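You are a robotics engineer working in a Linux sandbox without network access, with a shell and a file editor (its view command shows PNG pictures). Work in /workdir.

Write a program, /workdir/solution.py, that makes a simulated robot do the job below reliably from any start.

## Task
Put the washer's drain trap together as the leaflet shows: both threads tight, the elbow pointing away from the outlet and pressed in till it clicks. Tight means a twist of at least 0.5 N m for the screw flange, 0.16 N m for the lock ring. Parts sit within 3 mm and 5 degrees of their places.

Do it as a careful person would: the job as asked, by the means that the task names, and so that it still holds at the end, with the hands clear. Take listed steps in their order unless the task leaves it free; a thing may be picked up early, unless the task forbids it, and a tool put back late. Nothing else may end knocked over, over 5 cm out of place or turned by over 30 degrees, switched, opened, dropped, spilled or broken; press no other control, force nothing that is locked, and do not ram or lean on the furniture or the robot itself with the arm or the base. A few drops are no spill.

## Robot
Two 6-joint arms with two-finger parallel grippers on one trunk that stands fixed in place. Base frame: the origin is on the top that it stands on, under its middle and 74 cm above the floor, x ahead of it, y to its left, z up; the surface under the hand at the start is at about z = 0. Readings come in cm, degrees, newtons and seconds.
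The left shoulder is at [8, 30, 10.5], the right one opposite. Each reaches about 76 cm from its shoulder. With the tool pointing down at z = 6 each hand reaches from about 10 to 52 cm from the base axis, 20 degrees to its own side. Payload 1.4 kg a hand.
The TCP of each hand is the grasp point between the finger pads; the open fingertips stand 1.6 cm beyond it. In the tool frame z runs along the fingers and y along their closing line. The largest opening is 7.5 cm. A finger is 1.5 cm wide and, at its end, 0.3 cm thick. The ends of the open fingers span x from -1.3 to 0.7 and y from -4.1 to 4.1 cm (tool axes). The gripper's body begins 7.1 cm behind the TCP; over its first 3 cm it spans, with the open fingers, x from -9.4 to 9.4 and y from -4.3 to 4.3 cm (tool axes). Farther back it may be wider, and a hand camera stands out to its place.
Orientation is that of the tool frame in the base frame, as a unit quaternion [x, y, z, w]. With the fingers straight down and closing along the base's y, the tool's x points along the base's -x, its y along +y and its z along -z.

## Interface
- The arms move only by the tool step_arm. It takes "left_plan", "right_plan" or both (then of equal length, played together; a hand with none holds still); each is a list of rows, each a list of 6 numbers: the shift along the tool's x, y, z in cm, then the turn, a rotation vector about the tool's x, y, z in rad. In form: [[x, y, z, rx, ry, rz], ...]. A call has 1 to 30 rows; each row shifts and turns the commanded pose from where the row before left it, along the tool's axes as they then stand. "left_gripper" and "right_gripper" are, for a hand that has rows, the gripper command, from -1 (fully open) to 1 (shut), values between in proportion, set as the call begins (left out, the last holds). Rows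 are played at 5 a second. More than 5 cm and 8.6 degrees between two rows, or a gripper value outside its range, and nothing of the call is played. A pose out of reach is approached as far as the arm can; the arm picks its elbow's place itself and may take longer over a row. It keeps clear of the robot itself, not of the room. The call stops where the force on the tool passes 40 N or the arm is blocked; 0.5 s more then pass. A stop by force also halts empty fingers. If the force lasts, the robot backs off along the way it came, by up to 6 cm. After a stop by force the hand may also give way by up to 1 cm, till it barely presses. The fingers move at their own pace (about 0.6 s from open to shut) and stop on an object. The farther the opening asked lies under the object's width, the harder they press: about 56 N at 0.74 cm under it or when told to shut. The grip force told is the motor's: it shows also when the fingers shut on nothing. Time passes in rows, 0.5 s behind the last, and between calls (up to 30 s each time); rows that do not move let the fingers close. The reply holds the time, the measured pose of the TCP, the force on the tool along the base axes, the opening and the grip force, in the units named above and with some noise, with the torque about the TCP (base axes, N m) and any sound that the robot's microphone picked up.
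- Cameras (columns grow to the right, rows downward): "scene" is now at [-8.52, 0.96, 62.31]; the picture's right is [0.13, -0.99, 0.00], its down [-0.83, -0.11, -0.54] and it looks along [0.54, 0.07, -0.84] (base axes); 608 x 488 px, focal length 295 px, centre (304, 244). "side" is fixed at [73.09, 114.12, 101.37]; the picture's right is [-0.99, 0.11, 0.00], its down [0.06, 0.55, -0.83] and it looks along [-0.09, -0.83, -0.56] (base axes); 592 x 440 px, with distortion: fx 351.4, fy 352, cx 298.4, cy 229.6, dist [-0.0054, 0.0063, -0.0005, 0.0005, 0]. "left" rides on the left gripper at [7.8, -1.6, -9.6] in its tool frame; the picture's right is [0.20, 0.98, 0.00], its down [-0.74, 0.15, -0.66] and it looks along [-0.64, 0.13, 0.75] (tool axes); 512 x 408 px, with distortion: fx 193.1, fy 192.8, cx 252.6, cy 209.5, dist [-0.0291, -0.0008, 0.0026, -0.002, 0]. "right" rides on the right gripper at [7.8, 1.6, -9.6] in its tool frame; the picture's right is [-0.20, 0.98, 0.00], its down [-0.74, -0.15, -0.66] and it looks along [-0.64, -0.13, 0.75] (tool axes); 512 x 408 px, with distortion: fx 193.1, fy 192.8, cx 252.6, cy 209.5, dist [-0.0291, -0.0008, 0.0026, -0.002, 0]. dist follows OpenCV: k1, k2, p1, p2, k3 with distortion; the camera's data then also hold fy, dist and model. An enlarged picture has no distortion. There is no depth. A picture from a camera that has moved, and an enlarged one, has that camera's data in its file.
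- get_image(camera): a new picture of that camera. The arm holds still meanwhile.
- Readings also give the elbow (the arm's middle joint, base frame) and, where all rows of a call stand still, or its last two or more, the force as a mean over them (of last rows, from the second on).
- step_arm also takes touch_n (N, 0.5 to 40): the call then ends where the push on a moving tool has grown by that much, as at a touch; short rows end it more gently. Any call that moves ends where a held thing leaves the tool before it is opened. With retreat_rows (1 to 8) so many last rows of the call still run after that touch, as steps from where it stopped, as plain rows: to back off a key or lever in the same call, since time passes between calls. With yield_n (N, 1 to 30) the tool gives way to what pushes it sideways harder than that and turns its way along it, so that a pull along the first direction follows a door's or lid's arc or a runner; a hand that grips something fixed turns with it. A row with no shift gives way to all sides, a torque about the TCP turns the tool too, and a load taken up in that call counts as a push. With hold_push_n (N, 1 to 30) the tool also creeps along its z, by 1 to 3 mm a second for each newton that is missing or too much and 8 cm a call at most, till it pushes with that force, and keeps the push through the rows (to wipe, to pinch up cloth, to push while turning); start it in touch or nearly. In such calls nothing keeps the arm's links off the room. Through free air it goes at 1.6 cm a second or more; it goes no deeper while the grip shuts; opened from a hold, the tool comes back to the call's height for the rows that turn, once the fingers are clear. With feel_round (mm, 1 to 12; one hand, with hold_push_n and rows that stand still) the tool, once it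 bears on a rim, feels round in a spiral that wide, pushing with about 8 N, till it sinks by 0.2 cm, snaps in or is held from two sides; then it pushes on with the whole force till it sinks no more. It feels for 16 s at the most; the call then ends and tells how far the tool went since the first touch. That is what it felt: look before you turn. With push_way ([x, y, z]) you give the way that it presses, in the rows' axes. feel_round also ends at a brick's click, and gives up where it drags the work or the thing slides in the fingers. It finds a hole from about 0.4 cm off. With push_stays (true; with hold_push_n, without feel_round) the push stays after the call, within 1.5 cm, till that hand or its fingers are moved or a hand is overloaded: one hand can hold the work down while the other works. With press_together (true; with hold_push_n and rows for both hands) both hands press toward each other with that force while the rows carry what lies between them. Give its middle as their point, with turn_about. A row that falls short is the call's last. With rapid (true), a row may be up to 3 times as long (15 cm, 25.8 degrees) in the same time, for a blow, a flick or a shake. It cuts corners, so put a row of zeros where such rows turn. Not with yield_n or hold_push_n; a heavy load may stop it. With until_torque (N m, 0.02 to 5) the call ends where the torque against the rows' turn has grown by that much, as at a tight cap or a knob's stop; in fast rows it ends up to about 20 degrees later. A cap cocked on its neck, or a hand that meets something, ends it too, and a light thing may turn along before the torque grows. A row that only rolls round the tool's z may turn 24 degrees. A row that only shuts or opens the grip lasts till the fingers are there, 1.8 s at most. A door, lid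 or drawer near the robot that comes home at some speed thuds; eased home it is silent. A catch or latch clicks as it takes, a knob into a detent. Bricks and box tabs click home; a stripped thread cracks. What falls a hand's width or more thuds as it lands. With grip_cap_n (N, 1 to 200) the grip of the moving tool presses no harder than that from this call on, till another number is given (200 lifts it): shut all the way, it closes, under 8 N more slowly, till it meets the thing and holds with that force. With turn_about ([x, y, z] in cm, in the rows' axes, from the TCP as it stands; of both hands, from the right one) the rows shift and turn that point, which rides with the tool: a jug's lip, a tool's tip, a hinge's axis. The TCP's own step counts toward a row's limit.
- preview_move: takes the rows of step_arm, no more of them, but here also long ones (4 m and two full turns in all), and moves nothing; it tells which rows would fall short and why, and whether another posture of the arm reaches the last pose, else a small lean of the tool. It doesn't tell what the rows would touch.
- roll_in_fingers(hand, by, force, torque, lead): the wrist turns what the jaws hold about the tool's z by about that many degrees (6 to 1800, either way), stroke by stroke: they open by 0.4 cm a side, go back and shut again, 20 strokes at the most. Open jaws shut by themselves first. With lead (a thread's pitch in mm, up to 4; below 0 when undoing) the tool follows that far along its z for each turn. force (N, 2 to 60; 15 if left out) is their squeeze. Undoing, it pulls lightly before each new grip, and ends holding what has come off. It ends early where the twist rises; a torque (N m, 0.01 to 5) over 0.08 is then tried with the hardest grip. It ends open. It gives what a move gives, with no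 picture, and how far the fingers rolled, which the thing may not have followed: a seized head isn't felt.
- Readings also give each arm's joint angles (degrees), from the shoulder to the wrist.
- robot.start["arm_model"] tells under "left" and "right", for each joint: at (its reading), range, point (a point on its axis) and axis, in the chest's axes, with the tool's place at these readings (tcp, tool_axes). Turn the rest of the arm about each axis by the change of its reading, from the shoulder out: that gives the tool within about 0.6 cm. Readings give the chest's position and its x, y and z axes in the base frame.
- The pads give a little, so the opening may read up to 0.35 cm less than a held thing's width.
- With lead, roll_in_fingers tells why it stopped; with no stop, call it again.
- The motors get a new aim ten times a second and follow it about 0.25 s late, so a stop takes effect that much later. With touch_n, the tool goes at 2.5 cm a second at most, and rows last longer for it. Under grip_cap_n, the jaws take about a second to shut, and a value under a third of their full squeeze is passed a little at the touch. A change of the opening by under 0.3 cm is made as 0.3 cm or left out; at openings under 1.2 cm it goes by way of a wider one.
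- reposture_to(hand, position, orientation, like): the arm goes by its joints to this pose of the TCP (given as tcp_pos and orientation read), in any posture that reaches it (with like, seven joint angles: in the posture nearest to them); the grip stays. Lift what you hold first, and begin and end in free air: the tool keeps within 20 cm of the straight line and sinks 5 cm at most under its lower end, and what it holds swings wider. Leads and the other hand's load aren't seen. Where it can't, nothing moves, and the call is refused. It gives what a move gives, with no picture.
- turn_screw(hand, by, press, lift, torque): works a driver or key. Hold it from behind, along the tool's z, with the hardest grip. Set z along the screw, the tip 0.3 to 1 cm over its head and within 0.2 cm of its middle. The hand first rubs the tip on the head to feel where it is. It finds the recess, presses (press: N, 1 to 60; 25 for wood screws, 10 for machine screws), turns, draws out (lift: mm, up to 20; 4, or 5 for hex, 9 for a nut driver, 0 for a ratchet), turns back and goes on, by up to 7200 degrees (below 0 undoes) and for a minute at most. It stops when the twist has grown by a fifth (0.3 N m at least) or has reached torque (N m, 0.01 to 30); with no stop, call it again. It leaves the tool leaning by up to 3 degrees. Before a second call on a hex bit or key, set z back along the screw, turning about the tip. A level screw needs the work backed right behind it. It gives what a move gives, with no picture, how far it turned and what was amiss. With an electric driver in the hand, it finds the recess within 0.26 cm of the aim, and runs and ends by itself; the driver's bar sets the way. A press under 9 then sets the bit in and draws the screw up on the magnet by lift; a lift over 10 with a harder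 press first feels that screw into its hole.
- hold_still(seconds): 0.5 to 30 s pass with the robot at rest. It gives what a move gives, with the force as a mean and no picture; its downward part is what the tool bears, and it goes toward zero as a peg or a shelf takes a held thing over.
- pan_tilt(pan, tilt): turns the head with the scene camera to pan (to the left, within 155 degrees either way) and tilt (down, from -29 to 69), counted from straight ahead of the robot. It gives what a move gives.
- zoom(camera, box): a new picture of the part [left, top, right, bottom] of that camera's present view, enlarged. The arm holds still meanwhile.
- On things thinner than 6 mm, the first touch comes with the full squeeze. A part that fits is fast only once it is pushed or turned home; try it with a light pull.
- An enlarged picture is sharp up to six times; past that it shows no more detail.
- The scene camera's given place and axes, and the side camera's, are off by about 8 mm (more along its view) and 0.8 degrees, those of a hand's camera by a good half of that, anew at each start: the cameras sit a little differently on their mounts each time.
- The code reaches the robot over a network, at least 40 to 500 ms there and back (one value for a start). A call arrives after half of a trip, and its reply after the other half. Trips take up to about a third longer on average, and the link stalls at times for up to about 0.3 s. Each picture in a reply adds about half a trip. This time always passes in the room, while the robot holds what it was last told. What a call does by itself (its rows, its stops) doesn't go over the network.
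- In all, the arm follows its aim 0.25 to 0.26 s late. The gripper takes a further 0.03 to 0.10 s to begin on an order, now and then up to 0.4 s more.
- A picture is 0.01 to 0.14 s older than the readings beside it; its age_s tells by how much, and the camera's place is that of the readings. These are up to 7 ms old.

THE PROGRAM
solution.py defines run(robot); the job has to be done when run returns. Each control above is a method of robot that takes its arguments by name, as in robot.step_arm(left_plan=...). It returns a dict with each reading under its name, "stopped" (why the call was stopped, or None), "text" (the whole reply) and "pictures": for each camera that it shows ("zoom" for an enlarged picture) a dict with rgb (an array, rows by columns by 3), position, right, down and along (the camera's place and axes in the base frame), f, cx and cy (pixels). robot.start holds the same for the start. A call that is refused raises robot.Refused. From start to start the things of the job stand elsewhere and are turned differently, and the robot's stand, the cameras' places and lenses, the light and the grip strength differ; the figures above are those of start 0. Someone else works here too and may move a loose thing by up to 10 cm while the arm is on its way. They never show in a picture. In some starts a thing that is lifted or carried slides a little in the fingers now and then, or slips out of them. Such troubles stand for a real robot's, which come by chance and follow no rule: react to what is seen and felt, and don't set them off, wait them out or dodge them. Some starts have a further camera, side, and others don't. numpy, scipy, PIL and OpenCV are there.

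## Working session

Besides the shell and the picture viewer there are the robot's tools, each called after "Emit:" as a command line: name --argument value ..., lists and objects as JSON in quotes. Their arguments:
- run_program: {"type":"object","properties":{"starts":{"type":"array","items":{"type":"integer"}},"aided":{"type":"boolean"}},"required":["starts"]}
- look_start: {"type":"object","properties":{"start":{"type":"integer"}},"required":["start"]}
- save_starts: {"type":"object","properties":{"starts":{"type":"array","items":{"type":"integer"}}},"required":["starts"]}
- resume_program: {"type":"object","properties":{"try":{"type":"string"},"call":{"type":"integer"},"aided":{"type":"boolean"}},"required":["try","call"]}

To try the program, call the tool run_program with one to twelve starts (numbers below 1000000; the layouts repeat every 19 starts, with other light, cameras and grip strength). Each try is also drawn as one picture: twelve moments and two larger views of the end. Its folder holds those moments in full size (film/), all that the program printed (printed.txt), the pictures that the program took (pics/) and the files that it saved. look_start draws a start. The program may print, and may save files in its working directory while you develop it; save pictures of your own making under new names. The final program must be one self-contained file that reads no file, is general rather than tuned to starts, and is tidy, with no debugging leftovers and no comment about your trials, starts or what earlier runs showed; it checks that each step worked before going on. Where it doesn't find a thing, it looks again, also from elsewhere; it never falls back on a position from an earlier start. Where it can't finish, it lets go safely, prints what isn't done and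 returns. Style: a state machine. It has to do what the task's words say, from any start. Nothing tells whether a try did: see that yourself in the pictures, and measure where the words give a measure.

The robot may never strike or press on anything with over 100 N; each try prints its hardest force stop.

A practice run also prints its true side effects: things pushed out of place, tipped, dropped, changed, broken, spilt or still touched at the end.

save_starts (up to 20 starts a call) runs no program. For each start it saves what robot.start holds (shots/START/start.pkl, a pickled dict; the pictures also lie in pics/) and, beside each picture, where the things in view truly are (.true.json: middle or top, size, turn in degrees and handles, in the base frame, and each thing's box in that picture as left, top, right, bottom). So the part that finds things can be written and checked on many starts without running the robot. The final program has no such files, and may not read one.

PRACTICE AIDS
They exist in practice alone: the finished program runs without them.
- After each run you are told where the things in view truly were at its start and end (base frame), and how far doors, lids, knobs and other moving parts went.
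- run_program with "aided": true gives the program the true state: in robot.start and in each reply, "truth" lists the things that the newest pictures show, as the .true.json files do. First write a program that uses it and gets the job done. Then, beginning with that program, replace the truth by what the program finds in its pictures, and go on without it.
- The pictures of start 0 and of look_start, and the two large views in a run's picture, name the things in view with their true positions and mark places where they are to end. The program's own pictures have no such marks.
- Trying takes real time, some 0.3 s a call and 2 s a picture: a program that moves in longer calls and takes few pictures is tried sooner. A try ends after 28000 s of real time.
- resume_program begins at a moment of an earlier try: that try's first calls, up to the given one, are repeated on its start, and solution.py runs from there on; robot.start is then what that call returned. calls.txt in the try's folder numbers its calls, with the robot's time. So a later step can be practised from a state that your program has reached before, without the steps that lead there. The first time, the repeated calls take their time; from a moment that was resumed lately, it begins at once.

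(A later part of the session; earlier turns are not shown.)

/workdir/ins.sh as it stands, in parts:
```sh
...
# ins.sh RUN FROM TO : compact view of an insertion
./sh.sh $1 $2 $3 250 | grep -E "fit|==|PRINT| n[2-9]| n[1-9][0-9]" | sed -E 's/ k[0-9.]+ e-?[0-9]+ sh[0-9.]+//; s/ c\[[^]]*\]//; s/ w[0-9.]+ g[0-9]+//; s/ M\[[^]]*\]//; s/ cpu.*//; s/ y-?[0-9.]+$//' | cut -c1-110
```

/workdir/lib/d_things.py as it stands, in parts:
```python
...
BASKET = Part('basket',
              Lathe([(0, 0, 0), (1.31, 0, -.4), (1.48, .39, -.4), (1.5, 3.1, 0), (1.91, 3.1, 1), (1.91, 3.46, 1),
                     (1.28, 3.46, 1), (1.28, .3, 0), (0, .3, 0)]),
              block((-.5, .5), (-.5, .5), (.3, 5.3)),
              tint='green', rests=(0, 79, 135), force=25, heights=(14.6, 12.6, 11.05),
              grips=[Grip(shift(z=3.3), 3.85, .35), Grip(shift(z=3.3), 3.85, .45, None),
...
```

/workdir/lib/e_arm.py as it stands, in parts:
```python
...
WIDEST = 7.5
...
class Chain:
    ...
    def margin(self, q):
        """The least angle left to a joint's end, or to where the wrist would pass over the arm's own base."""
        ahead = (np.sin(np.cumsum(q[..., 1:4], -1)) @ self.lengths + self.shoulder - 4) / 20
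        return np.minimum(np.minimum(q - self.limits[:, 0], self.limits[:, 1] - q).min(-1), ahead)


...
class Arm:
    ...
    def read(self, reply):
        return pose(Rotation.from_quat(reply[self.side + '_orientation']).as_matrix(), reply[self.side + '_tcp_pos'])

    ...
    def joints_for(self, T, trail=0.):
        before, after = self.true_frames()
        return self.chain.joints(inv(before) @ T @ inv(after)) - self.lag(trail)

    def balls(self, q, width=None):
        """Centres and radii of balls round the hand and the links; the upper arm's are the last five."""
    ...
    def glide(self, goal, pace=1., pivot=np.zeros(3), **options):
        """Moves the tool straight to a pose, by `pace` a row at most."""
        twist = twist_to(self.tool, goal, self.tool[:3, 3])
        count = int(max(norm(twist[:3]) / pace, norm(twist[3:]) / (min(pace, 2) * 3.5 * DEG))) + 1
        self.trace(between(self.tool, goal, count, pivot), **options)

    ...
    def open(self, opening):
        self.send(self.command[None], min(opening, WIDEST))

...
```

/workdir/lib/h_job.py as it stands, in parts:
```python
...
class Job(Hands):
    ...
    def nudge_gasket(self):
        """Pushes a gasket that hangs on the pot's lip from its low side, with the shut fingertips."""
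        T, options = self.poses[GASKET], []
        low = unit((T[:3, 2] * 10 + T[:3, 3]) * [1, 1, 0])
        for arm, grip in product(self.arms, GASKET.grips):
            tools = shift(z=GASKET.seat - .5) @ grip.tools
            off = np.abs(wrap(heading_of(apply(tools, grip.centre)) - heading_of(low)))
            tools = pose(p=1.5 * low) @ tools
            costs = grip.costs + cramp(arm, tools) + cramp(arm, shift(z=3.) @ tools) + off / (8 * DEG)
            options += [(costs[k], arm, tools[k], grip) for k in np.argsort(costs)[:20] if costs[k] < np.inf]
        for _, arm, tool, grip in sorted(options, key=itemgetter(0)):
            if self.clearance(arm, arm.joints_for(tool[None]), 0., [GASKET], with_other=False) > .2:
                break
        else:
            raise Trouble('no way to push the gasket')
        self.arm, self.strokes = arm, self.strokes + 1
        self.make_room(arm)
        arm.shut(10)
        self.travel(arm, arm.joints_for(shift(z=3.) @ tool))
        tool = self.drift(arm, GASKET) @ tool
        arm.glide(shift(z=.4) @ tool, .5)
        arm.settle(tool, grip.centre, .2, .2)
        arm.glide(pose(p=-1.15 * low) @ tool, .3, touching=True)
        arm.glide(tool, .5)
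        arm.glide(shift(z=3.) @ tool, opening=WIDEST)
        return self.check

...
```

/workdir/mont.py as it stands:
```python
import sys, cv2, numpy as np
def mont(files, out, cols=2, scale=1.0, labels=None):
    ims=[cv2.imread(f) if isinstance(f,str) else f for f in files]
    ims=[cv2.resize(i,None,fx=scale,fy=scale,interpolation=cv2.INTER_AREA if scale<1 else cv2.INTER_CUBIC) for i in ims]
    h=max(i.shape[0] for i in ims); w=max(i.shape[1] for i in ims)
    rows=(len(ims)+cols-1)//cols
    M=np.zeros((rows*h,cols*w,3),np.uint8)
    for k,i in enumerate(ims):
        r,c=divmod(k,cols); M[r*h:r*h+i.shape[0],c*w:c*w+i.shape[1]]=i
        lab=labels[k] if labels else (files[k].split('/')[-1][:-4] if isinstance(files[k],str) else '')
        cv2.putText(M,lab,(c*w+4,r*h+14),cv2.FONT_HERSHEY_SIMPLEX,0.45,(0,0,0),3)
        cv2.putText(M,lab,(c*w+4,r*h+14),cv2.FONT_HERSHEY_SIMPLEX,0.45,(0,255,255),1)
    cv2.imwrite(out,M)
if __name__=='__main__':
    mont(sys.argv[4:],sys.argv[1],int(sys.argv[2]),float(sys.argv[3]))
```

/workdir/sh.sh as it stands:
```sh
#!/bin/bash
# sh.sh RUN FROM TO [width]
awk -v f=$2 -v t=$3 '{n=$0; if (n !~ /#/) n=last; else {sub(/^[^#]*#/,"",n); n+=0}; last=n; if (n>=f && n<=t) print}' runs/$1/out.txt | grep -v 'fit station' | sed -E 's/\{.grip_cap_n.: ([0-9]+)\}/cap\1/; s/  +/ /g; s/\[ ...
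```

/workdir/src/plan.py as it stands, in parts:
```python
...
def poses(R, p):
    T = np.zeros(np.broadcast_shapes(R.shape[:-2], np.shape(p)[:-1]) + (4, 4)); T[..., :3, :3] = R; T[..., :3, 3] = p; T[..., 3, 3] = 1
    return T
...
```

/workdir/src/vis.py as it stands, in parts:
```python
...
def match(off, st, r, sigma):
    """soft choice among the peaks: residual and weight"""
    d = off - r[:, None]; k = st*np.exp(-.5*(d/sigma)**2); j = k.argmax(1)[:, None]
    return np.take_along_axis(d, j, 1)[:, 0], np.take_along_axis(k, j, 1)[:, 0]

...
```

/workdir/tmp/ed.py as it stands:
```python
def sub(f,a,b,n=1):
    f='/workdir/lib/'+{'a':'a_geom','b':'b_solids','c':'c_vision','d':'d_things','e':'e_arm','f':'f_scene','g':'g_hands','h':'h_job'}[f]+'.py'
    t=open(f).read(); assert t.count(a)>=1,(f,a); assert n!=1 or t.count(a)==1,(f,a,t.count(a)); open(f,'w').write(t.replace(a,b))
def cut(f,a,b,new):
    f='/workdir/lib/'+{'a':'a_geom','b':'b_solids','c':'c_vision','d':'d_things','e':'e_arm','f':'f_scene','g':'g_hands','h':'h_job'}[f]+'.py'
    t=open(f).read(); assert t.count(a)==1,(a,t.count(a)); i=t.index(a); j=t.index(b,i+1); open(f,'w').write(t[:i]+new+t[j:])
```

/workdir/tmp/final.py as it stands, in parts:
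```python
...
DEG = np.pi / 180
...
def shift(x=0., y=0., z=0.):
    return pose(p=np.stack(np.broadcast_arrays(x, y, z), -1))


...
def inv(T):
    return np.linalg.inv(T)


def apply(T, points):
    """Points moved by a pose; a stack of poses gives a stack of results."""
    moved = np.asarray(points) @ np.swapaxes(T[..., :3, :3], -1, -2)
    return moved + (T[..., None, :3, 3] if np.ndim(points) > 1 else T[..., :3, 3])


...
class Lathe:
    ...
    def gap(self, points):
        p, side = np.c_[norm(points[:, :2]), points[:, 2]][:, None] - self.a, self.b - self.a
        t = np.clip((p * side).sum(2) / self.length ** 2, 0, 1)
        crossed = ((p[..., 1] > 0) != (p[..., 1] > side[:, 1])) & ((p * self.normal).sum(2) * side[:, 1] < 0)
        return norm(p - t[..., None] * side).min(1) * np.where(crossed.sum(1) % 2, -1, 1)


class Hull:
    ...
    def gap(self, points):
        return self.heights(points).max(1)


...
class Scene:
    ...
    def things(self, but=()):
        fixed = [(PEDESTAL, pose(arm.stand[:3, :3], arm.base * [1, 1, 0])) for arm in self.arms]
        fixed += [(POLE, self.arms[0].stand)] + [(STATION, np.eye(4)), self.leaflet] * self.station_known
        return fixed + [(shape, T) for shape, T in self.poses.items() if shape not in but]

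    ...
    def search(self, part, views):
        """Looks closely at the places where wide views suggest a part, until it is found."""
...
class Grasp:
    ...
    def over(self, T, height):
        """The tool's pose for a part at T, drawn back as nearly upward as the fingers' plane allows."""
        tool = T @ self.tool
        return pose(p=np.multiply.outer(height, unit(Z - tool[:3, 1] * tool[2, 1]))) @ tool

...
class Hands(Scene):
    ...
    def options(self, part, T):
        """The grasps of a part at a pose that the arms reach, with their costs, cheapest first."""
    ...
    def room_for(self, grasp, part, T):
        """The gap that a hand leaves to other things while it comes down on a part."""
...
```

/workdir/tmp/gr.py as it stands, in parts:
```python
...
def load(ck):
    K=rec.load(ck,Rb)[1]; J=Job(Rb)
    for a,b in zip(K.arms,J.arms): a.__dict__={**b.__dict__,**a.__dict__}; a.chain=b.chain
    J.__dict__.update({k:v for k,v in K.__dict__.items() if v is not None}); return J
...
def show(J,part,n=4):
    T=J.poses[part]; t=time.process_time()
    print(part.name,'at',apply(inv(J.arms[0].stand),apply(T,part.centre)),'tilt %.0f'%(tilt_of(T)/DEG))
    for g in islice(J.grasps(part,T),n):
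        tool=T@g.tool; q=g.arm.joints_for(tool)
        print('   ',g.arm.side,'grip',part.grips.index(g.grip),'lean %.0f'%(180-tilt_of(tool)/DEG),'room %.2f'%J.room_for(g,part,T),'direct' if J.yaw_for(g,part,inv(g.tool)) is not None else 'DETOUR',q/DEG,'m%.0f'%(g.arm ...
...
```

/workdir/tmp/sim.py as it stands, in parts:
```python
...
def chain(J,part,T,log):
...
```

```bash
cd /workdir/tmp && python - <<'E'
from ed import *
sub('h',"""        arm.glide(shift(z=3.) @ tool, opening=WIDEST)
""","""        arm.glide(shift(z=3.) @ tool)
        arm.open(WIDEST)
""")
E
grep -n "opening=" ../lib/*.py; ls ../runs/047_start90/ | grep -E "flange_(pick|find)" | head -5; ls ../runs/047_start97/ | grep -E "pipe_(pick|find)" | head -4;  ls ../runs/047_start98/ | grep -E "basket_(pick|find)" | head -6; ls ../runs/047_start86/ | grep -E "ring_(pick|set)" | head -8; ls ../runs/047_start91 | grep ck_ | tail -22 | head -14
```

```text
../lib/e_arm.py:173:    def send(self, commands, opening=None, **options):
ck_0291_flange_pick.pkl
ck_0315_flange_find_again.pkl
ck_0325_flange_pick.pkl
ck_0328_flange_find_again.pkl
ck_0334_flange_pick.pkl
ck_0308_pipe_pick.pkl
ck_0340_pipe_find_again.pkl
ck_0364_pipe_pick.pkl
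ck_0367_pipe_find_again.pkl
ck_0462_basket_pick.pkl
ck_0486_basket_find_again.pkl
ck_0494_basket_pick.pkl
ck_0514_basket_find_again.pkl
ck_0525_basket_pick.pkl
ck_0538_basket_find_again.pkl
ck_0453_lockring_pick.pkl
ck_0489_lockring_pick.pkl
ck_0503_lockring_set_down.pkl
ck_0516_lockring_pick.pkl
ck_0538_lockring_set_down.pkl
ck_0553_lockring_pick.pkl
ck_0580_lockring_set_down.pkl
ck_0593_lockring_pick.pkl
ck_0043_cup_take_stock.pkl
ck_0093_cup_pick.pkl
ck_0114_cup_carry.pkl
ck_0116_cup_recover.pkl
ck_0119_cup_find_again.pkl
ck_0123_cup_check.pkl
ck_0125_cup_recover.pkl
ck_0128_cup_find_again.pkl
ck_0233_cup_check.pkl
ck_0235_cup_recover.pkl
ck_0238_cup_find_again.pkl
ck_0341_cup_recover.pkl
ck_0344_cup_find_again.pkl
ck_0444_cup_recover.pkl
```

```bash
cd /workdir/tmp && cat > d1.py <<'E'
from gr import *
Refused=KeyError
for ck in ('047_start90/ck_0325_flange_pick','047_start97/ck_0364_pipe_pick','047_start98/ck_0494_basket_pick','047_start86/ck_0489_lockring_pick'):
    J=load('../runs/'+ck+'.pkl'); p=J.part; T=J.poses[p]
    print('==',ck,'station',apply(T,p.centre),'axis',T[:3,2],'bases',[a.base for a in J.arms])
    print('   others',{k.name:tuple(apply(v,k.centre).round(1).tolist()) for k,v in J.poses.items() if k not in J.built and k is not p})
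    o=J.options(p,T); print('   options',len(o),'best rooms',sorted([round(float(J.room_for(g,p,T)),2) for c,g in o[::max(len(o)//300,1)]])[-6:])
    show(J,p,4)
E
python d1.py; cd ..; ls runs/047_start90/film | tail -3; ls runs/047_start90/dbg | grep -E "^03(1|2)"
```

```text
== 047_start90/ck_0325_flange_pick station [  1.4 -19.2   3.2] axis [ 0. -0. -1.] bases [array([-26. ,  23.1,  10.5]), array([-25.7, -36.9,  10.5])]
   others {'pipe': (11.1, -27.5, 5.6), 'basket': (-24.0, 8.0, 2.9), 'lock ring': (-9.0, 27.5, 2.6), 'bush': (-21.7, 0.7, 1.1), 'elbow': (-12.1, -7.4, 4.2)}
   options 0 best rooms []
flange at [ 33.2 -12.4   3.2] tilt 179
== 047_start97/ck_0364_pipe_pick station [-24.7 -25.    2.2] axis [ 0.1 -1.   0. ] bases [array([-29.1,  33. ,  10.5]), array([-30.7, -26.9,  10.5])]
   others {'basket': (-13.7, 12.3, 3.8), 'lock ring': (-10.0, 28.2, 2.8), 'bush': (-18.6, 0.1, 1.3), 'elbow': (-21.0, -10.3, 1.8)}
   options 363 best rooms [-0.51, -0.47, -0.47, -0.46, -0.45, -0.42]
pipe at [ 11.9 -27.9   2.2] tilt 88
== 047_start98/ck_0494_basket_pick station [-23.8  17.9   2.2] axis [ 0.6 -0.8  0.2] bases [array([-31.3,  23. ,  10.5]), array([-31.3, -37. ,  10.5])]
   others {'lock ring': (-16.8, 27.9, 2.5), 'bush': (-18.4, 2.0, 1.3), 'elbow': (-21.4, -7.4, 1.9)}
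   options 368 best rooms [0.51, 0.51, 0.54, 0.57, 0.57, 0.72]
basket at [13.5 24.9  2.2] tilt 81
    left grip 0 lean 33 room 0.72 direct [-36.2  10.4 116.9  88.7   7.3  28.1] m13 [ 1.6 31.2 13.2  0.7 39.3] cpu0.3
    left grip 0 lean 41 room 0.29 direct [-61.   11.5 119.4  87.9 -17.8 -25.8] m14 [ 0.3 26.2 11.   0.6 33.5] cpu0.5
    left grip 0 lean 29 room 0.54 direct [-20.6  -1.7 122.7  86.3  18.7  44.8] m15 [ 1.6 33.8 16.   1.9 41.8] cpu0.7
    left grip 0 lean 30 room 0.16 direct [ -4.6 -15.3 130.   84.4  28.3  56. ] m17 [ 0.2 36.9 17.9  0.3 44.4] cpu0.9
== 047_start86/ck_0489_lockring_pick station [ 5.6 13.9  2.7] axis [ 0. -0. -1.] bases [array([-30. ,  33.2,  10.5]), array([-31.1, -26.8,  10.5])]
   others {'bush': (-12.4, 13.9, 2.0), 'elbow': (-20.7, -8.8, 1.8)}
   options 292 best rooms [1.56, 1.66, 1.7, 1.73, 1.76, 1.81]
lock ring at [42.  11.5  2.7] tilt 178
    left grip 3 lean 46 room 1.22 DETOUR [-15.4  18.2  94.3  47.6  43.4  71.4] m45 [24.2 28.6 30.5 21.6 45. ] cpu0.9
    left grip 3 lean 37 room 1.11 DETOUR [-21.6  12.6  99.4  38.1  25.6  45.3] m62 [22.6 25.5 29.5 21.3 42.9] cpu0.9
    left grip 3 lean 47 room 0.62 DETOUR [-28.7   2.1 119.4   8.6   0.9   3.6] m42 [15.7 25.6 24.  17.7 42.8] cpu0.9
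    left grip 3 lean 45 room 0.92 DETOUR [-14.8  29.9  76.3  74.   45.2 100.2] m18 [24.3 29.6 31.1 20.  46.4] cpu0.9
09_611s.png
10_800s.png
11_846s.png
0310_123_flange_0.jpg
0319_124_flange_0.jpg
0319_124_flange_1.jpg
0319_125_flange_0.jpg
0319_125_flange_1.jpg
0323_126_flange_0.jpg
0323_127_flange_0.jpg
0323_128_flange_0.jpg
0325_129_flange_0.jpg
0325_130_flange_0.jpg
0325_131_flange_0.jpg
0325_132_flange_0.jpg
0325_132_flange_1.jpg
```

```bash
cd /workdir && grep -E "fit flange" runs/047_start90/out.txt | sed -E 's/ from\([^)]*\)//; s/  +/ /g' | cut -c1-170 | sed -n 8,22p; python mont.py tmp/m.jpg 2 0.8 runs/047_start90/dbg/0325_132_flange_0.jpg runs/047_start90/dbg/0325_132_flange_1.jpg; ./sh.sh 047_start98 494 540 170 | grep -vE "fit (bush|elbow|lock)" | head -50
```

```text
 #296 fit flange v1 s0.57 k0.81 e73 sh1.00 (-7.82 -22.76 0.99 t0.8@-174 y-0) c[ -7.85 -22.76 3.39] TRUE [ -8. -22.8 3.3] t0 y-90.0
 #298 fit flange v1 s0.51 k0.63 e49 sh1.00 (-8.01 -22.73 0.94 t0.8@-165 y-0) c[ -8.04 -22.74 3.34] TRUE [ -8. -22.8 3.3] t0 y-90.0
 #310 fit flange v1 s0.40 k0.44 e27 sh0.96 (-8.33 -23.03 4.21 t0.8@37 y-0) c[ -8.3 -23.01 6.61] TRUE [ -8.4 -23.1 6.7] t1 y-90.0
 #319 fit flange v2 s0.29 k0.29 e12 sh0.79 (-0.54 -0.16 7.38 t12.7@-158 y-3) c[-1.03 -0.36 9.72] TRUE [ 1.3 -19.2 3.3] t180 y94.0
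 #319 fit flange v2 s0.24 k0.36 e-1 sh0.55 (2.03 -0.61 5.73 t52.2@171 y-4) c[ 0.15 -0.32 7.2 ] TRUE [ 1.3 -19.2 3.3] t180 y94.0
 #323 fit flange v1 s0.40 k0.85 e28 sh1.00 (3.27 -19.00 1.03 t7.5@108 y0) c[ 3.17 -18.71 3.41] TRUE [ 1.3 -19.2 3.3] t180 y94.0
 #323 fit flange v1 s0.44 k0.60 e23 sh1.00 (0.90 -19.39 6.32 t178.1@141 y31) c[ 0.84 -19.34 3.92] TRUE [ 1.3 -19.2 3.3] t180 y94.0
 #323 fit flange v1 s0.61 k0.83 e43 sh0.99 (1.40 -19.30 5.75 t179.6@-101 y111) c[ 1.39 -19.31 3.35] TRUE [ 1.3 -19.2 3.3] t180 y94.0
 #325 fit flange v1 s0.30 k0.59 e10 sh1.00 (1.32 -18.48 2.01 t8.0@-179 y-93) c[ 0.98 -18.49 4.38] TRUE [ 1.3 -19.2 3.3] t180 y94.0
 #325 fit flange v1 s0.61 k0.79 e43 sh0.95 (1.33 -19.14 5.61 t179.5@-60 y61) c[ 1.34 -19.15 3.21] TRUE [ 1.3 -19.2 3.3] t180 y94.0
 #325 fit flange v1 s0.60 k0.79 e43 sh0.95 (1.33 -19.15 5.65 t179.5@-61 y-10) c[ 1.34 -19.17 3.25] TRUE [ 1.3 -19.2 3.3] t180 y94.0
 #325 fit flange v2 s0.59 k0.83 e82 sh0.97 (1.33 -19.19 5.62 t178.8@-28 y125) c[ 1.37 -19.22 3.22] TRUE [ 1.3 -19.2 3.3] t180 y94.0
 #332 fit flange v1 s0.36 k0.79 e20 sh1.00 (3.04 -17.94 1.05 t6.8@130 y0) c[ 2.85 -17.72 3.43] TRUE [ 1.3 -19.2 3.3] t180 y94.0
 #332 fit flange v1 s0.35 k0.54 e11 sh1.00 (1.08 -19.17 6.38 t174.3@-78 y-135) c[ 1.13 -19.4 4. ] TRUE [ 1.3 -19.2 3.3] t180 y94.0
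 #332 fit flange v1 s0.61 k0.73 e42 sh1.00 (1.24 -19.18 5.86 t179.6@-138 y-2) c[ 1.23 -19.19 3.46] TRUE [ 1.3 -19.2 3.3] t180 y94.0
 #494 fit basket v1 s0.34 k0.66 e9 sh1.00 (-24.13 17.52 0.29 t23.4@-31 y65) c[-23.23 16.98 2.72] TRUE [-23.7 17.7 1.8] t80 y56.0
 #494 fit basket v1 s0.76 k0.84 e49 sh1.00 (-25.30 20.10 1.73 t81.3@-56 y32) c[-23.82 17.94 2.13] TRUE [-23.7 17.7 1.8] t80 y56.0
 #494 fit basket v1 s0.46 k0.75 e14 sh1.00 (-22.60 16.66 5.21 t155.8@137 y-131) c[-23.4 17.4 2.79] TRUE [-23.7 17.7 1.8] t80 y56.0
 #494 fit basket v2 s0.77 k0.89 e94 sh1.00 (-25.30 20.08 1.75 t81.2@-55 y37) c[-23.79 17.94 2.16] TRUE [-23.7 17.7 1.8] t80 y56.0
== #494 basket pick cpu129 wall1413 t774
 #495 r n29 tool(-13.20 -43.69 30.36 t132.2@-21 y-22) w6.10 g0 F[0. 0.5 1.7] M[-0.02 -0.09 0.04] 
 #496 l n1 open5.5 tool(-13.06 30.12 30.48 t130.6@23 y25) w5.50 g0 F[0.7 0.5 0. ] M[0.08 -0.06 -0.01] 
 #497 preview left q[-35. 7. 121. 83. 9. 28.] False
 #498 l n1 open5.5 tool(-13.06 30.12 30.48 t130.6@23 y25) w5.50 g0 F[0.8 -1.5 -0.6] M[0.05 -0.04 0.01] 
 #499 preview left q[-59. 13. 121. 84. -19. -24.] False
 #500 l n1 open5.5 tool(-13.07 30.12 30.48 t130.6@24 y25) w5.50 g0 F[0.9 1.2 -0.5] M[0.06 -0.04 -0.02] 
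 #501 preview left q[-19. -5. 127. 82. 21. 45.] False
 #502 r n1 open5.5 tool(-13.26 -43.82 30.22 t132.5@-22 y-23) w5.40 g0 F[1.3 1.9 1.3] M[-0.09 -0.09 0.03] 
 #503 preview right q[74. 41. 67. 38. -35. -42.] False
 #504 r n1 open5.5 tool(-13.31 -43.82 30.23 t132.4@-22 y-23) w5.40 g0 F[0.7 1.9 1.3] M[-0.05 -0.1 0.06] 
 #505 preview right q[71. 53. 46. 59. -45. -35.] True
 #507 r n33 tool(-20.78 18.31 8.97 t131.3@137 y158) w5.40 g0 F[-2.7 -5.7 -0.9] M[-0.03 -0.09 -0.08] 
 #508 fit basket v1 s0.62 k0.95 e46 sh1.00 (-25.16 20.03 1.82 t81.1@-55 y37) c[-23.66 17.88 2.23] TRUE [-23.7 17.7 1.8] t80 y56.0
 #509 r n4 tool(-21.65 16.87 5.43 t132.2@139 y165) w5.40 g0 F[5.1 8.5 0.5] M[-0.05 -0.05 -0.01] 
 #510 fit basket v1 s0.63 k0.98 e45 sh1.00 (-25.22 19.97 1.98 t83.2@-56 y36) c[-23.75 17.79 2.3 ] TRUE [-23.7 17.7 1.8] t80 y56.0
PRINT Setback: no room for the fingers at the basket.
 at seize:258 < pick:118
== #510 basket recover cpu131 wall1433 t798
 #512 r n1 tool(-21.73 17.10 5.57 t131.8@139 y164) w5.40 g0 F[1.9 3.8 1.2] M[-0.01 0. 0.02] 
 #513 r n1 open6.4 tool(-21.72 17.12 5.58 t131.8@139 y164) w6.40 g0 F[0.4 0. -1.1] M[-0.02 -0.03 0.02] 
 #514 r n6 tool(-19.79 16.69 9.33 t132.0@138 y161) w6.40 g0 F[-5. -7.3 -1.8] M[0. -0.09 -0.06] 
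== #514 basket find_again cpu131 wall1436 t804
 #516 r n2 tool(-19.93 16.08 14.40 t130.0@134 y151) w6.40 g0 F[2.1 3.5 -0.1] M[-0.08 0.07 0.02] 
 #518 r n2 tool(-20.05 15.12 15.36 t132.1@131 y157) w6.40 g0 F[2.2 4.6 1.2] M[0.03 0.02 0.08] 
 #519 r n15 tool(-24.32 10.67 18.56 t155.2@100 y-159) w6.40 g0 F[3.3 5.7 3.3] M[-0.07 0.04 0.09] 
 #520 r n3 tool(-23.87 10.39 18.21 t157.8@92 y-160) w6.40 g0 F[2.2 6.9 2.7] M[-0.04 0.01 0.04] 
 #522 r n5 tool(-24.93 11.46 17.41 t154.1@104 y-167) w6.40 g0 F[-1. -8. -4.3] M[0.04 -0.03 -0.08] 
 #523 fit basket v1 s0.30 k0.66 e5 sh0.96 (-25.82 18.23 0.51 t17.7@-37 y45) c[-25.18 17.74 3.03] TRUE [-23.7 17.7 1.8] t80 y56.0
 #523 fit basket v1 s0.75 k0.87 e41 sh1.00 (-25.21 20.04 1.54 t80.6@-55 y37) c[-23.7 17.91 1.97] TRUE [-23.7 17.7 1.8] t80 y56.0
 #523 fit basket v1 s0.35 k0.57 e7 sh1.00 (-24.36 16.87 4.10 t139.1@90 y-180) c[-24.36 18.6 2.09] TRUE [-23.7 17.7 1.8] t80 y56.0
 #524 r n5 tool(-17.60 10.00 19.16 t134.5@122 y-146) w6.40 g0 F[-2.7 -2.8 0.3] M[-0.11 0.02 -0.03] 
 #525 fit basket v1 s0.23 k0.45 e-2 sh1.00 (-23.51 17.16 0.11 t13.1@-77 y19) c[-23.37 16.58 2.69] TRUE [-23.7 17.7 1.8] t80 y56.0
 #525 fit basket v1 s0.82 k0.90 e51 sh1.00 (-25.45 20.02 1.56 t80.9@-55 y33) c[-23.96 17.87 1.97] TRUE [-23.7 17.7 1.8] t80 y56.0
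 #525 fit basket v1 s0.37 k0.67 e9 sh1.00 (-24.90 17.23 4.93 t157.1@15 y97) c[-23.9 17.49 2.49] TRUE [-23.7 17.7 1.8] t80 y56.0
 #525 fit basket v2 s0.77 k0.89 e91 sh1.00 (-25.34 19.98 1.65 t80.9@-55 y37) c[-23.84 17.84 2.07] TRUE [-23.7 17.7 1.8] t80 y56.0
== #525 basket pick cpu135 wall1454 t817
 #526 r n24 tool(-12.83 -43.55 30.25 t132.3@-21 y-21) w6.40 g0 F[1.7 1.4 1.3] M[0.04 -0.07 -0.03] 
 #527 l n1 open5.5 tool(-13.13 30.11 30.54 t130.6@24 y25) w5.50 g0 F[0.3 -0.8 -0.3] M[0.04 -0.05 -0.01] 
 #528 preview left q[-37. 12. 119. 85. 8. 27.] False
 #529 l n1 open5.5 tool(-13.13 30.11 30.54 t130.6@24 y25) w5.50 g0 F[0.1 0.2 -0.4] M[0.02 -0.06 0. ] 
 #530 preview left q[-59. 13. 121. 84. -19. -24.] False
 #531 l n1 open5.5 tool(-13.13 30.11 30.54 t130.6@24 y25) w5.50 g0 F[-0.4 -0.3 -0.1] M[0.04 -0.08 0.03] 
 #532 preview left q[-22. -1. 126. 82. 20. 43.] False
 #533 r n1 open5.5 tool(-12.99 -43.84 30.15 t132.5@-22 y-22) w5.60 g0 F[1.1 2.3 2.2] M[-0.01 -0.06 -0.02] 
 #534 r n1 open5.5 tool(-13.01 -43.84 30.12 t132.6@-22 y-23) w5.60 g0 F[1.6 3.2 3. ] M[0. -0.07 -0.05] 
```

View /workdir/tmp/m.jpg

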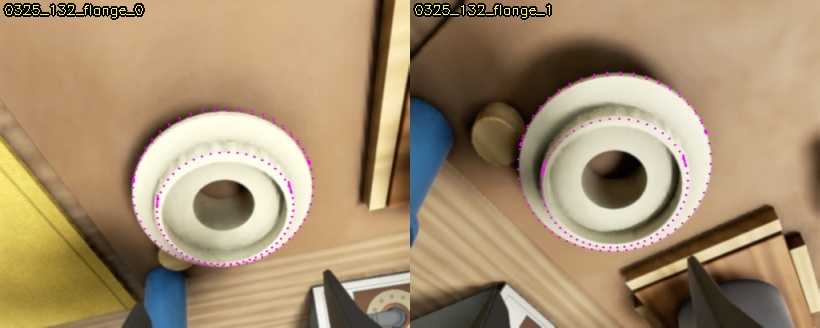

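```bash
cd /workdir && ./sh.sh 047_start86 489 600 200 | grep -E "==|PRINT|open|cap|fit lock ring v2|n[1-9] tool" | sed -E 's/ F\[.*//; s/ k[0-9.]+ e-?[0-9]+ sh[0-9.]+//; s/ cpu.*//' | awk '/set_down/{p=1} /pick/{p=0} p||/fit/{print}' | head -60
```

```text
 #489 fit lock ring v2 s0.38 (5.58 13.97 4.39 t177.6@-20 y141) c[5.65 13.94 2.69] TRUE [5.8 13.9 2.6] t180 y8.0
== #503 lockring set_down
 #506 l n8 tool(-8.40 23.00 5.21 t134.3@-111 y71) w5.85 g22
 #507 l n1 tool(-8.47 23.03 5.14 t134.4@-111 y70) w5.85 g21
 #508 l n1 open7.5 tool(-8.41 23.03 5.10 t134.5@-111 y70) w7.47 g0
 #509 l n6 tool(-8.00 22.76 8.87 t134.4@-110 y72) w7.47 g0
== #509 lockring find_again
 #510 l n3 tool(-8.22 22.54 14.68 t140.2@-92 y114) w7.47 g0
 #511 l n9 tool(-13.37 21.73 19.20 t163.2@-39 y-101) w7.47 g0
 #513 l n2 tool(-14.75 17.24 16.06 t173.3@-18 y-55) w7.47 g0
 #516 fit lock ring v2 s0.45 (-10.23 18.65 4.73 t171.9@-119 y-58) c[-10.35 18.44 3.05] TRUE [-10.3 18.5 2.9] t171 y157.0
== #538 lockring set_down
 #539 l n4 tool(-7.44 20.02 14.16 t149.8@34 y-172) w5.87 g22
 #541 l n5 tool(-11.85 27.48 6.68 t123.9@-70 y-71) w5.87 g22
 #542 l n8 tool(-11.51 27.16 4.54 t121.4@-70 y-70) w5.87 g22
 #543 l n1 tool(-11.47 27.12 4.48 t121.1@-70 y-70) w5.87 g21
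 #544 l n1 open7.5 tool(-11.10 27.26 4.45 t121.1@-69 y-68) w7.47 g0
 #545 l n6 tool(-10.88 27.76 8.14 t121.0@-69 y-69) w7.47 g0
== #545 lockring find_again
 #546 l n4 tool(-10.77 27.77 14.89 t118.0@-53 y-22) w7.47 g0
 #547 l n9 tool(-13.90 27.25 18.72 t152.8@-35 y53) w7.47 g0
 #548 l n2 tool(-15.24 27.32 17.64 t155.4@-23 y88) w7.47 g0
 #552 l n9 tool(-10.06 23.04 16.52 t159.4@-41 y-69) w7.47 g0
 #553 fit lock ring v2 s0.46 (-8.71 21.68 4.49 t179.1@123 y66) c[-8.72 21.7 2.79] TRUE [-8.6 21.7 2.6] t180 y-123.0
== #580 lockring set_down
 #582 l n9 tool(-8.26 21.47 7.68 t144.4@-127 y56) w5.95 g21
 #583 l n8 tool(-8.21 21.40 5.14 t143.6@-126 y56) w5.95 g21
 #584 l n1 tool(-8.24 21.40 5.13 t143.5@-126 y56) w5.95 g20
 #585 l n1 open7.5 tool(-8.25 21.40 5.12 t143.4@-126 y56) w7.50 g0
 #586 l n6 tool(-7.81 21.25 8.93 t143.5@-125 y57) w7.50 g0
== #586 lockring find_again
 #587 l n3 tool(-8.08 21.15 14.67 t149.6@-103 y105) w7.50 g0
 #588 l n5 tool(-11.28 24.85 17.33 t163.8@-69 y-164) w7.50 g0
 #590 l n6 tool(-13.76 15.67 16.41 t164.1@-21 y-29) w7.50 g0
 #592 l n7 tool(-13.79 20.85 17.08 t164.0@-98 y-139) w7.50 g0
 #593 fit lock ring v2 s0.54 (-9.89 18.66 5.20 t147.5@-120 y144) c[-10.34 17.86 3.77] TRUE [-10.2 17.8 3.6] t148 y-8.0
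```

```bash
cd /workdir && grep -E "^DROP" -h runs/0{3[7-9],4[0-7]}_start*/out.txt | wc -l; python - <<'E'
import glob,re,collections
# resting tilt of each part at the first look after a drop (injected or real)
C=collections.defaultdict(list)
for f in sorted(glob.glob('/workdir/runs/0[34]*_start*/out.txt')):
    L=open(f).read().split('\n'); part=None; pend=None
    for l in L:
        m=re.match(r'== #\d+ (\w+) (\w+)',l)
        if m: part=m[1]
        if 'Setback: test drop' in l: pend=(part,'inj')
        elif 'lost what it held' in l: pend=(part,'real')
        if pend and m and m[2] in('pick','check'): 
            if last: C[pend].append(last)
            pend=None
        t=re.search(r'fit (\w+ ?\w*) v\d.*TRUE \[([^\]]*)\] t(\d+)',l)
        if t and t[1].replace(' ','')==part: last=int(t[3])
        if 'Setback: test drop' in l or 'lost what' in l: last=None
for k in sorted(C): print(k,sorted(C[k]))
E
```

```text
263
('basket', 'inj') [80, 80, 80, 80]
('basket', 'real') [80, 80]
('bush', 'inj') [69, 180]
('bush', 'real') [180]
('cup', 'inj') [90, 90, 91, 180]
('cup', 'real') [90]
('elbow', 'inj') [97, 97, 97, 98]
('elbow', 'real') [73, 102]
('flange', 'inj') [11, 17, 180]
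('flange', 'real') [8]
('gasket', 'inj') [6, 38, 47]
('lockring', 'inj') [24, 180, 180]
('pipe', 'inj') [87, 87, 87, 91, 94]
('pipe', 'real') [87, 87]
```

```bash
cd /workdir && cat droptest.py; cat dev_solution.py; cd tmp; cat > d2.py <<'E'
from gr import *
Refused=KeyError
J=load('../runs/047_start98/ck_0510_basket_recover.pkl'); g=J.grasp; g.grip=BASKET.grips[0]; T=J.poses[BASKET]; a=g.arm
q=a.joints_for(g.over(T,np.array([0,.7,1.5,2.5,4]))); print(a.chain.margin(q)/DEG, J.room_for(g,BASKET,T))
c,r=a.balls(q,g.opening); print((BASKET.gap(apply(inv(T),c.reshape(-1,3))).reshape(len(q),-1)-r).min(1))
for sh,P in J.things([BASKET]): print(getattr(sh,'name','-'),(sh.gap(apply(inv(P),c[0,:-5]))-r[:-5]).min().round(2),end='; ')
print((c[0,:,2]-r).min(), a.chain.limits/DEG)
E
python d2.py
```

```text
import sys; sys.path.insert(0,'/workdir')
from harness import *
import harness
def run(robot):
    J,s=begin(robot); rng=np.random.default_rng(number())
    s=drive(J,s,lambda J,s:s==J.pick)
    order=[0,3,1,6,5,4,7,2,0,3]; r=number()%4; order=order[:2]+list(np.roll(order[2:8],r))+order[8:]
    for k in order:
        if time.time()-harness.T0>3000: break
        J.built=PARTS[:k]; J.begin_part(); part=PARTS[k]; J.faults=[]
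        for p in J.built: J.poses.setdefault(p,shift(-60,0,0))
        done=lambda J,s: s in (J.give_up,J.align) or len(J.built)!=k
        s=drive(J,J.pick,lambda J,s:s==J.carry or done(J,s))
        if s!=J.carry: say('DROP',part.name,'not picked'); continue
        arm=J.arm; yaw=J.yaw_for(J.grasp,part,arm.hold); J.yaw=yaw or 0.
        try:
            way=None if yaw is None else J.route(arm,arm.joints_for(J.tool_for(part.entry+2)))
            w=arm.width+1.3; f=rng.uniform(-.1,.4)
            if way is None or f<0: arm.open(w)
            else:
                path=np.concatenate([np.linspace(a,b,int(norm(arm.tool_at(a)[:3,3]-arm.tool_at(b)[:3,3])/1.5+np.abs(a-b).max()/.12)+2)[1:] for a,b in zip([arm.q,*way],way)])
                n=int(f*len(path))
                if n: arm.follow(path[:n])
                arm.follow(path[n:n+4],opening=min(w,7.5))
        except Trouble as e: say('DROP trouble',e)
        z=(arm.tool@arm.hold)[2,3]; J.last,arm.load=arm.tool[:3,3],None; c0=calls(); J.setbacks=1
        say('DROP start',part.name,'z%.1f'%z,J.last)
        s=drive(J,J.recover,lambda J,s:s in (J.pick,J.check) or done(J,s)); t=truth(part)
        s=drive(J,s,done)
        say('DROP result',part.name,'z%.1f'%z,t,'->',s and s.__name__,'setbacks',J.setbacks,'calls',calls()-c0)
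        J.built=PARTS[:k]; J.placed=False
        if J.arm.load:
            J.setbacks=10; drive(J,J.set_down,lambda J,s:s in (J.pick,J.check,J.give_up,J.align))
        if J.arm.load: J.release(J.arm,J.arm.tool@J.arm.hold)
    end()
import sys; sys.path.insert(0,'/workdir')
from harness import *
def run(robot):
    J,s=begin(robot)
    drive(J,s)
    report(J)
    end()
[35.7 33.7 31.2 27.8 21.8] -0.09881392189269667
[0.8 0.8 0.9 1.3 2.3]
- 1.44; - 20.27; - 6.35; - 1.12; - 8.81; lock ring 5.99; bush -0.1; elbow 8.3; cup 11.21; gasket 9.62; flange 8.83; pipe 10.07; 0.665087636098958 [[-130.   130. ]
 [ -55.   118. ]
 [  12.   161.3]
 [ -74.2  101.8]
 [ -88.    88. ]
 [-118.   118. ]]
```

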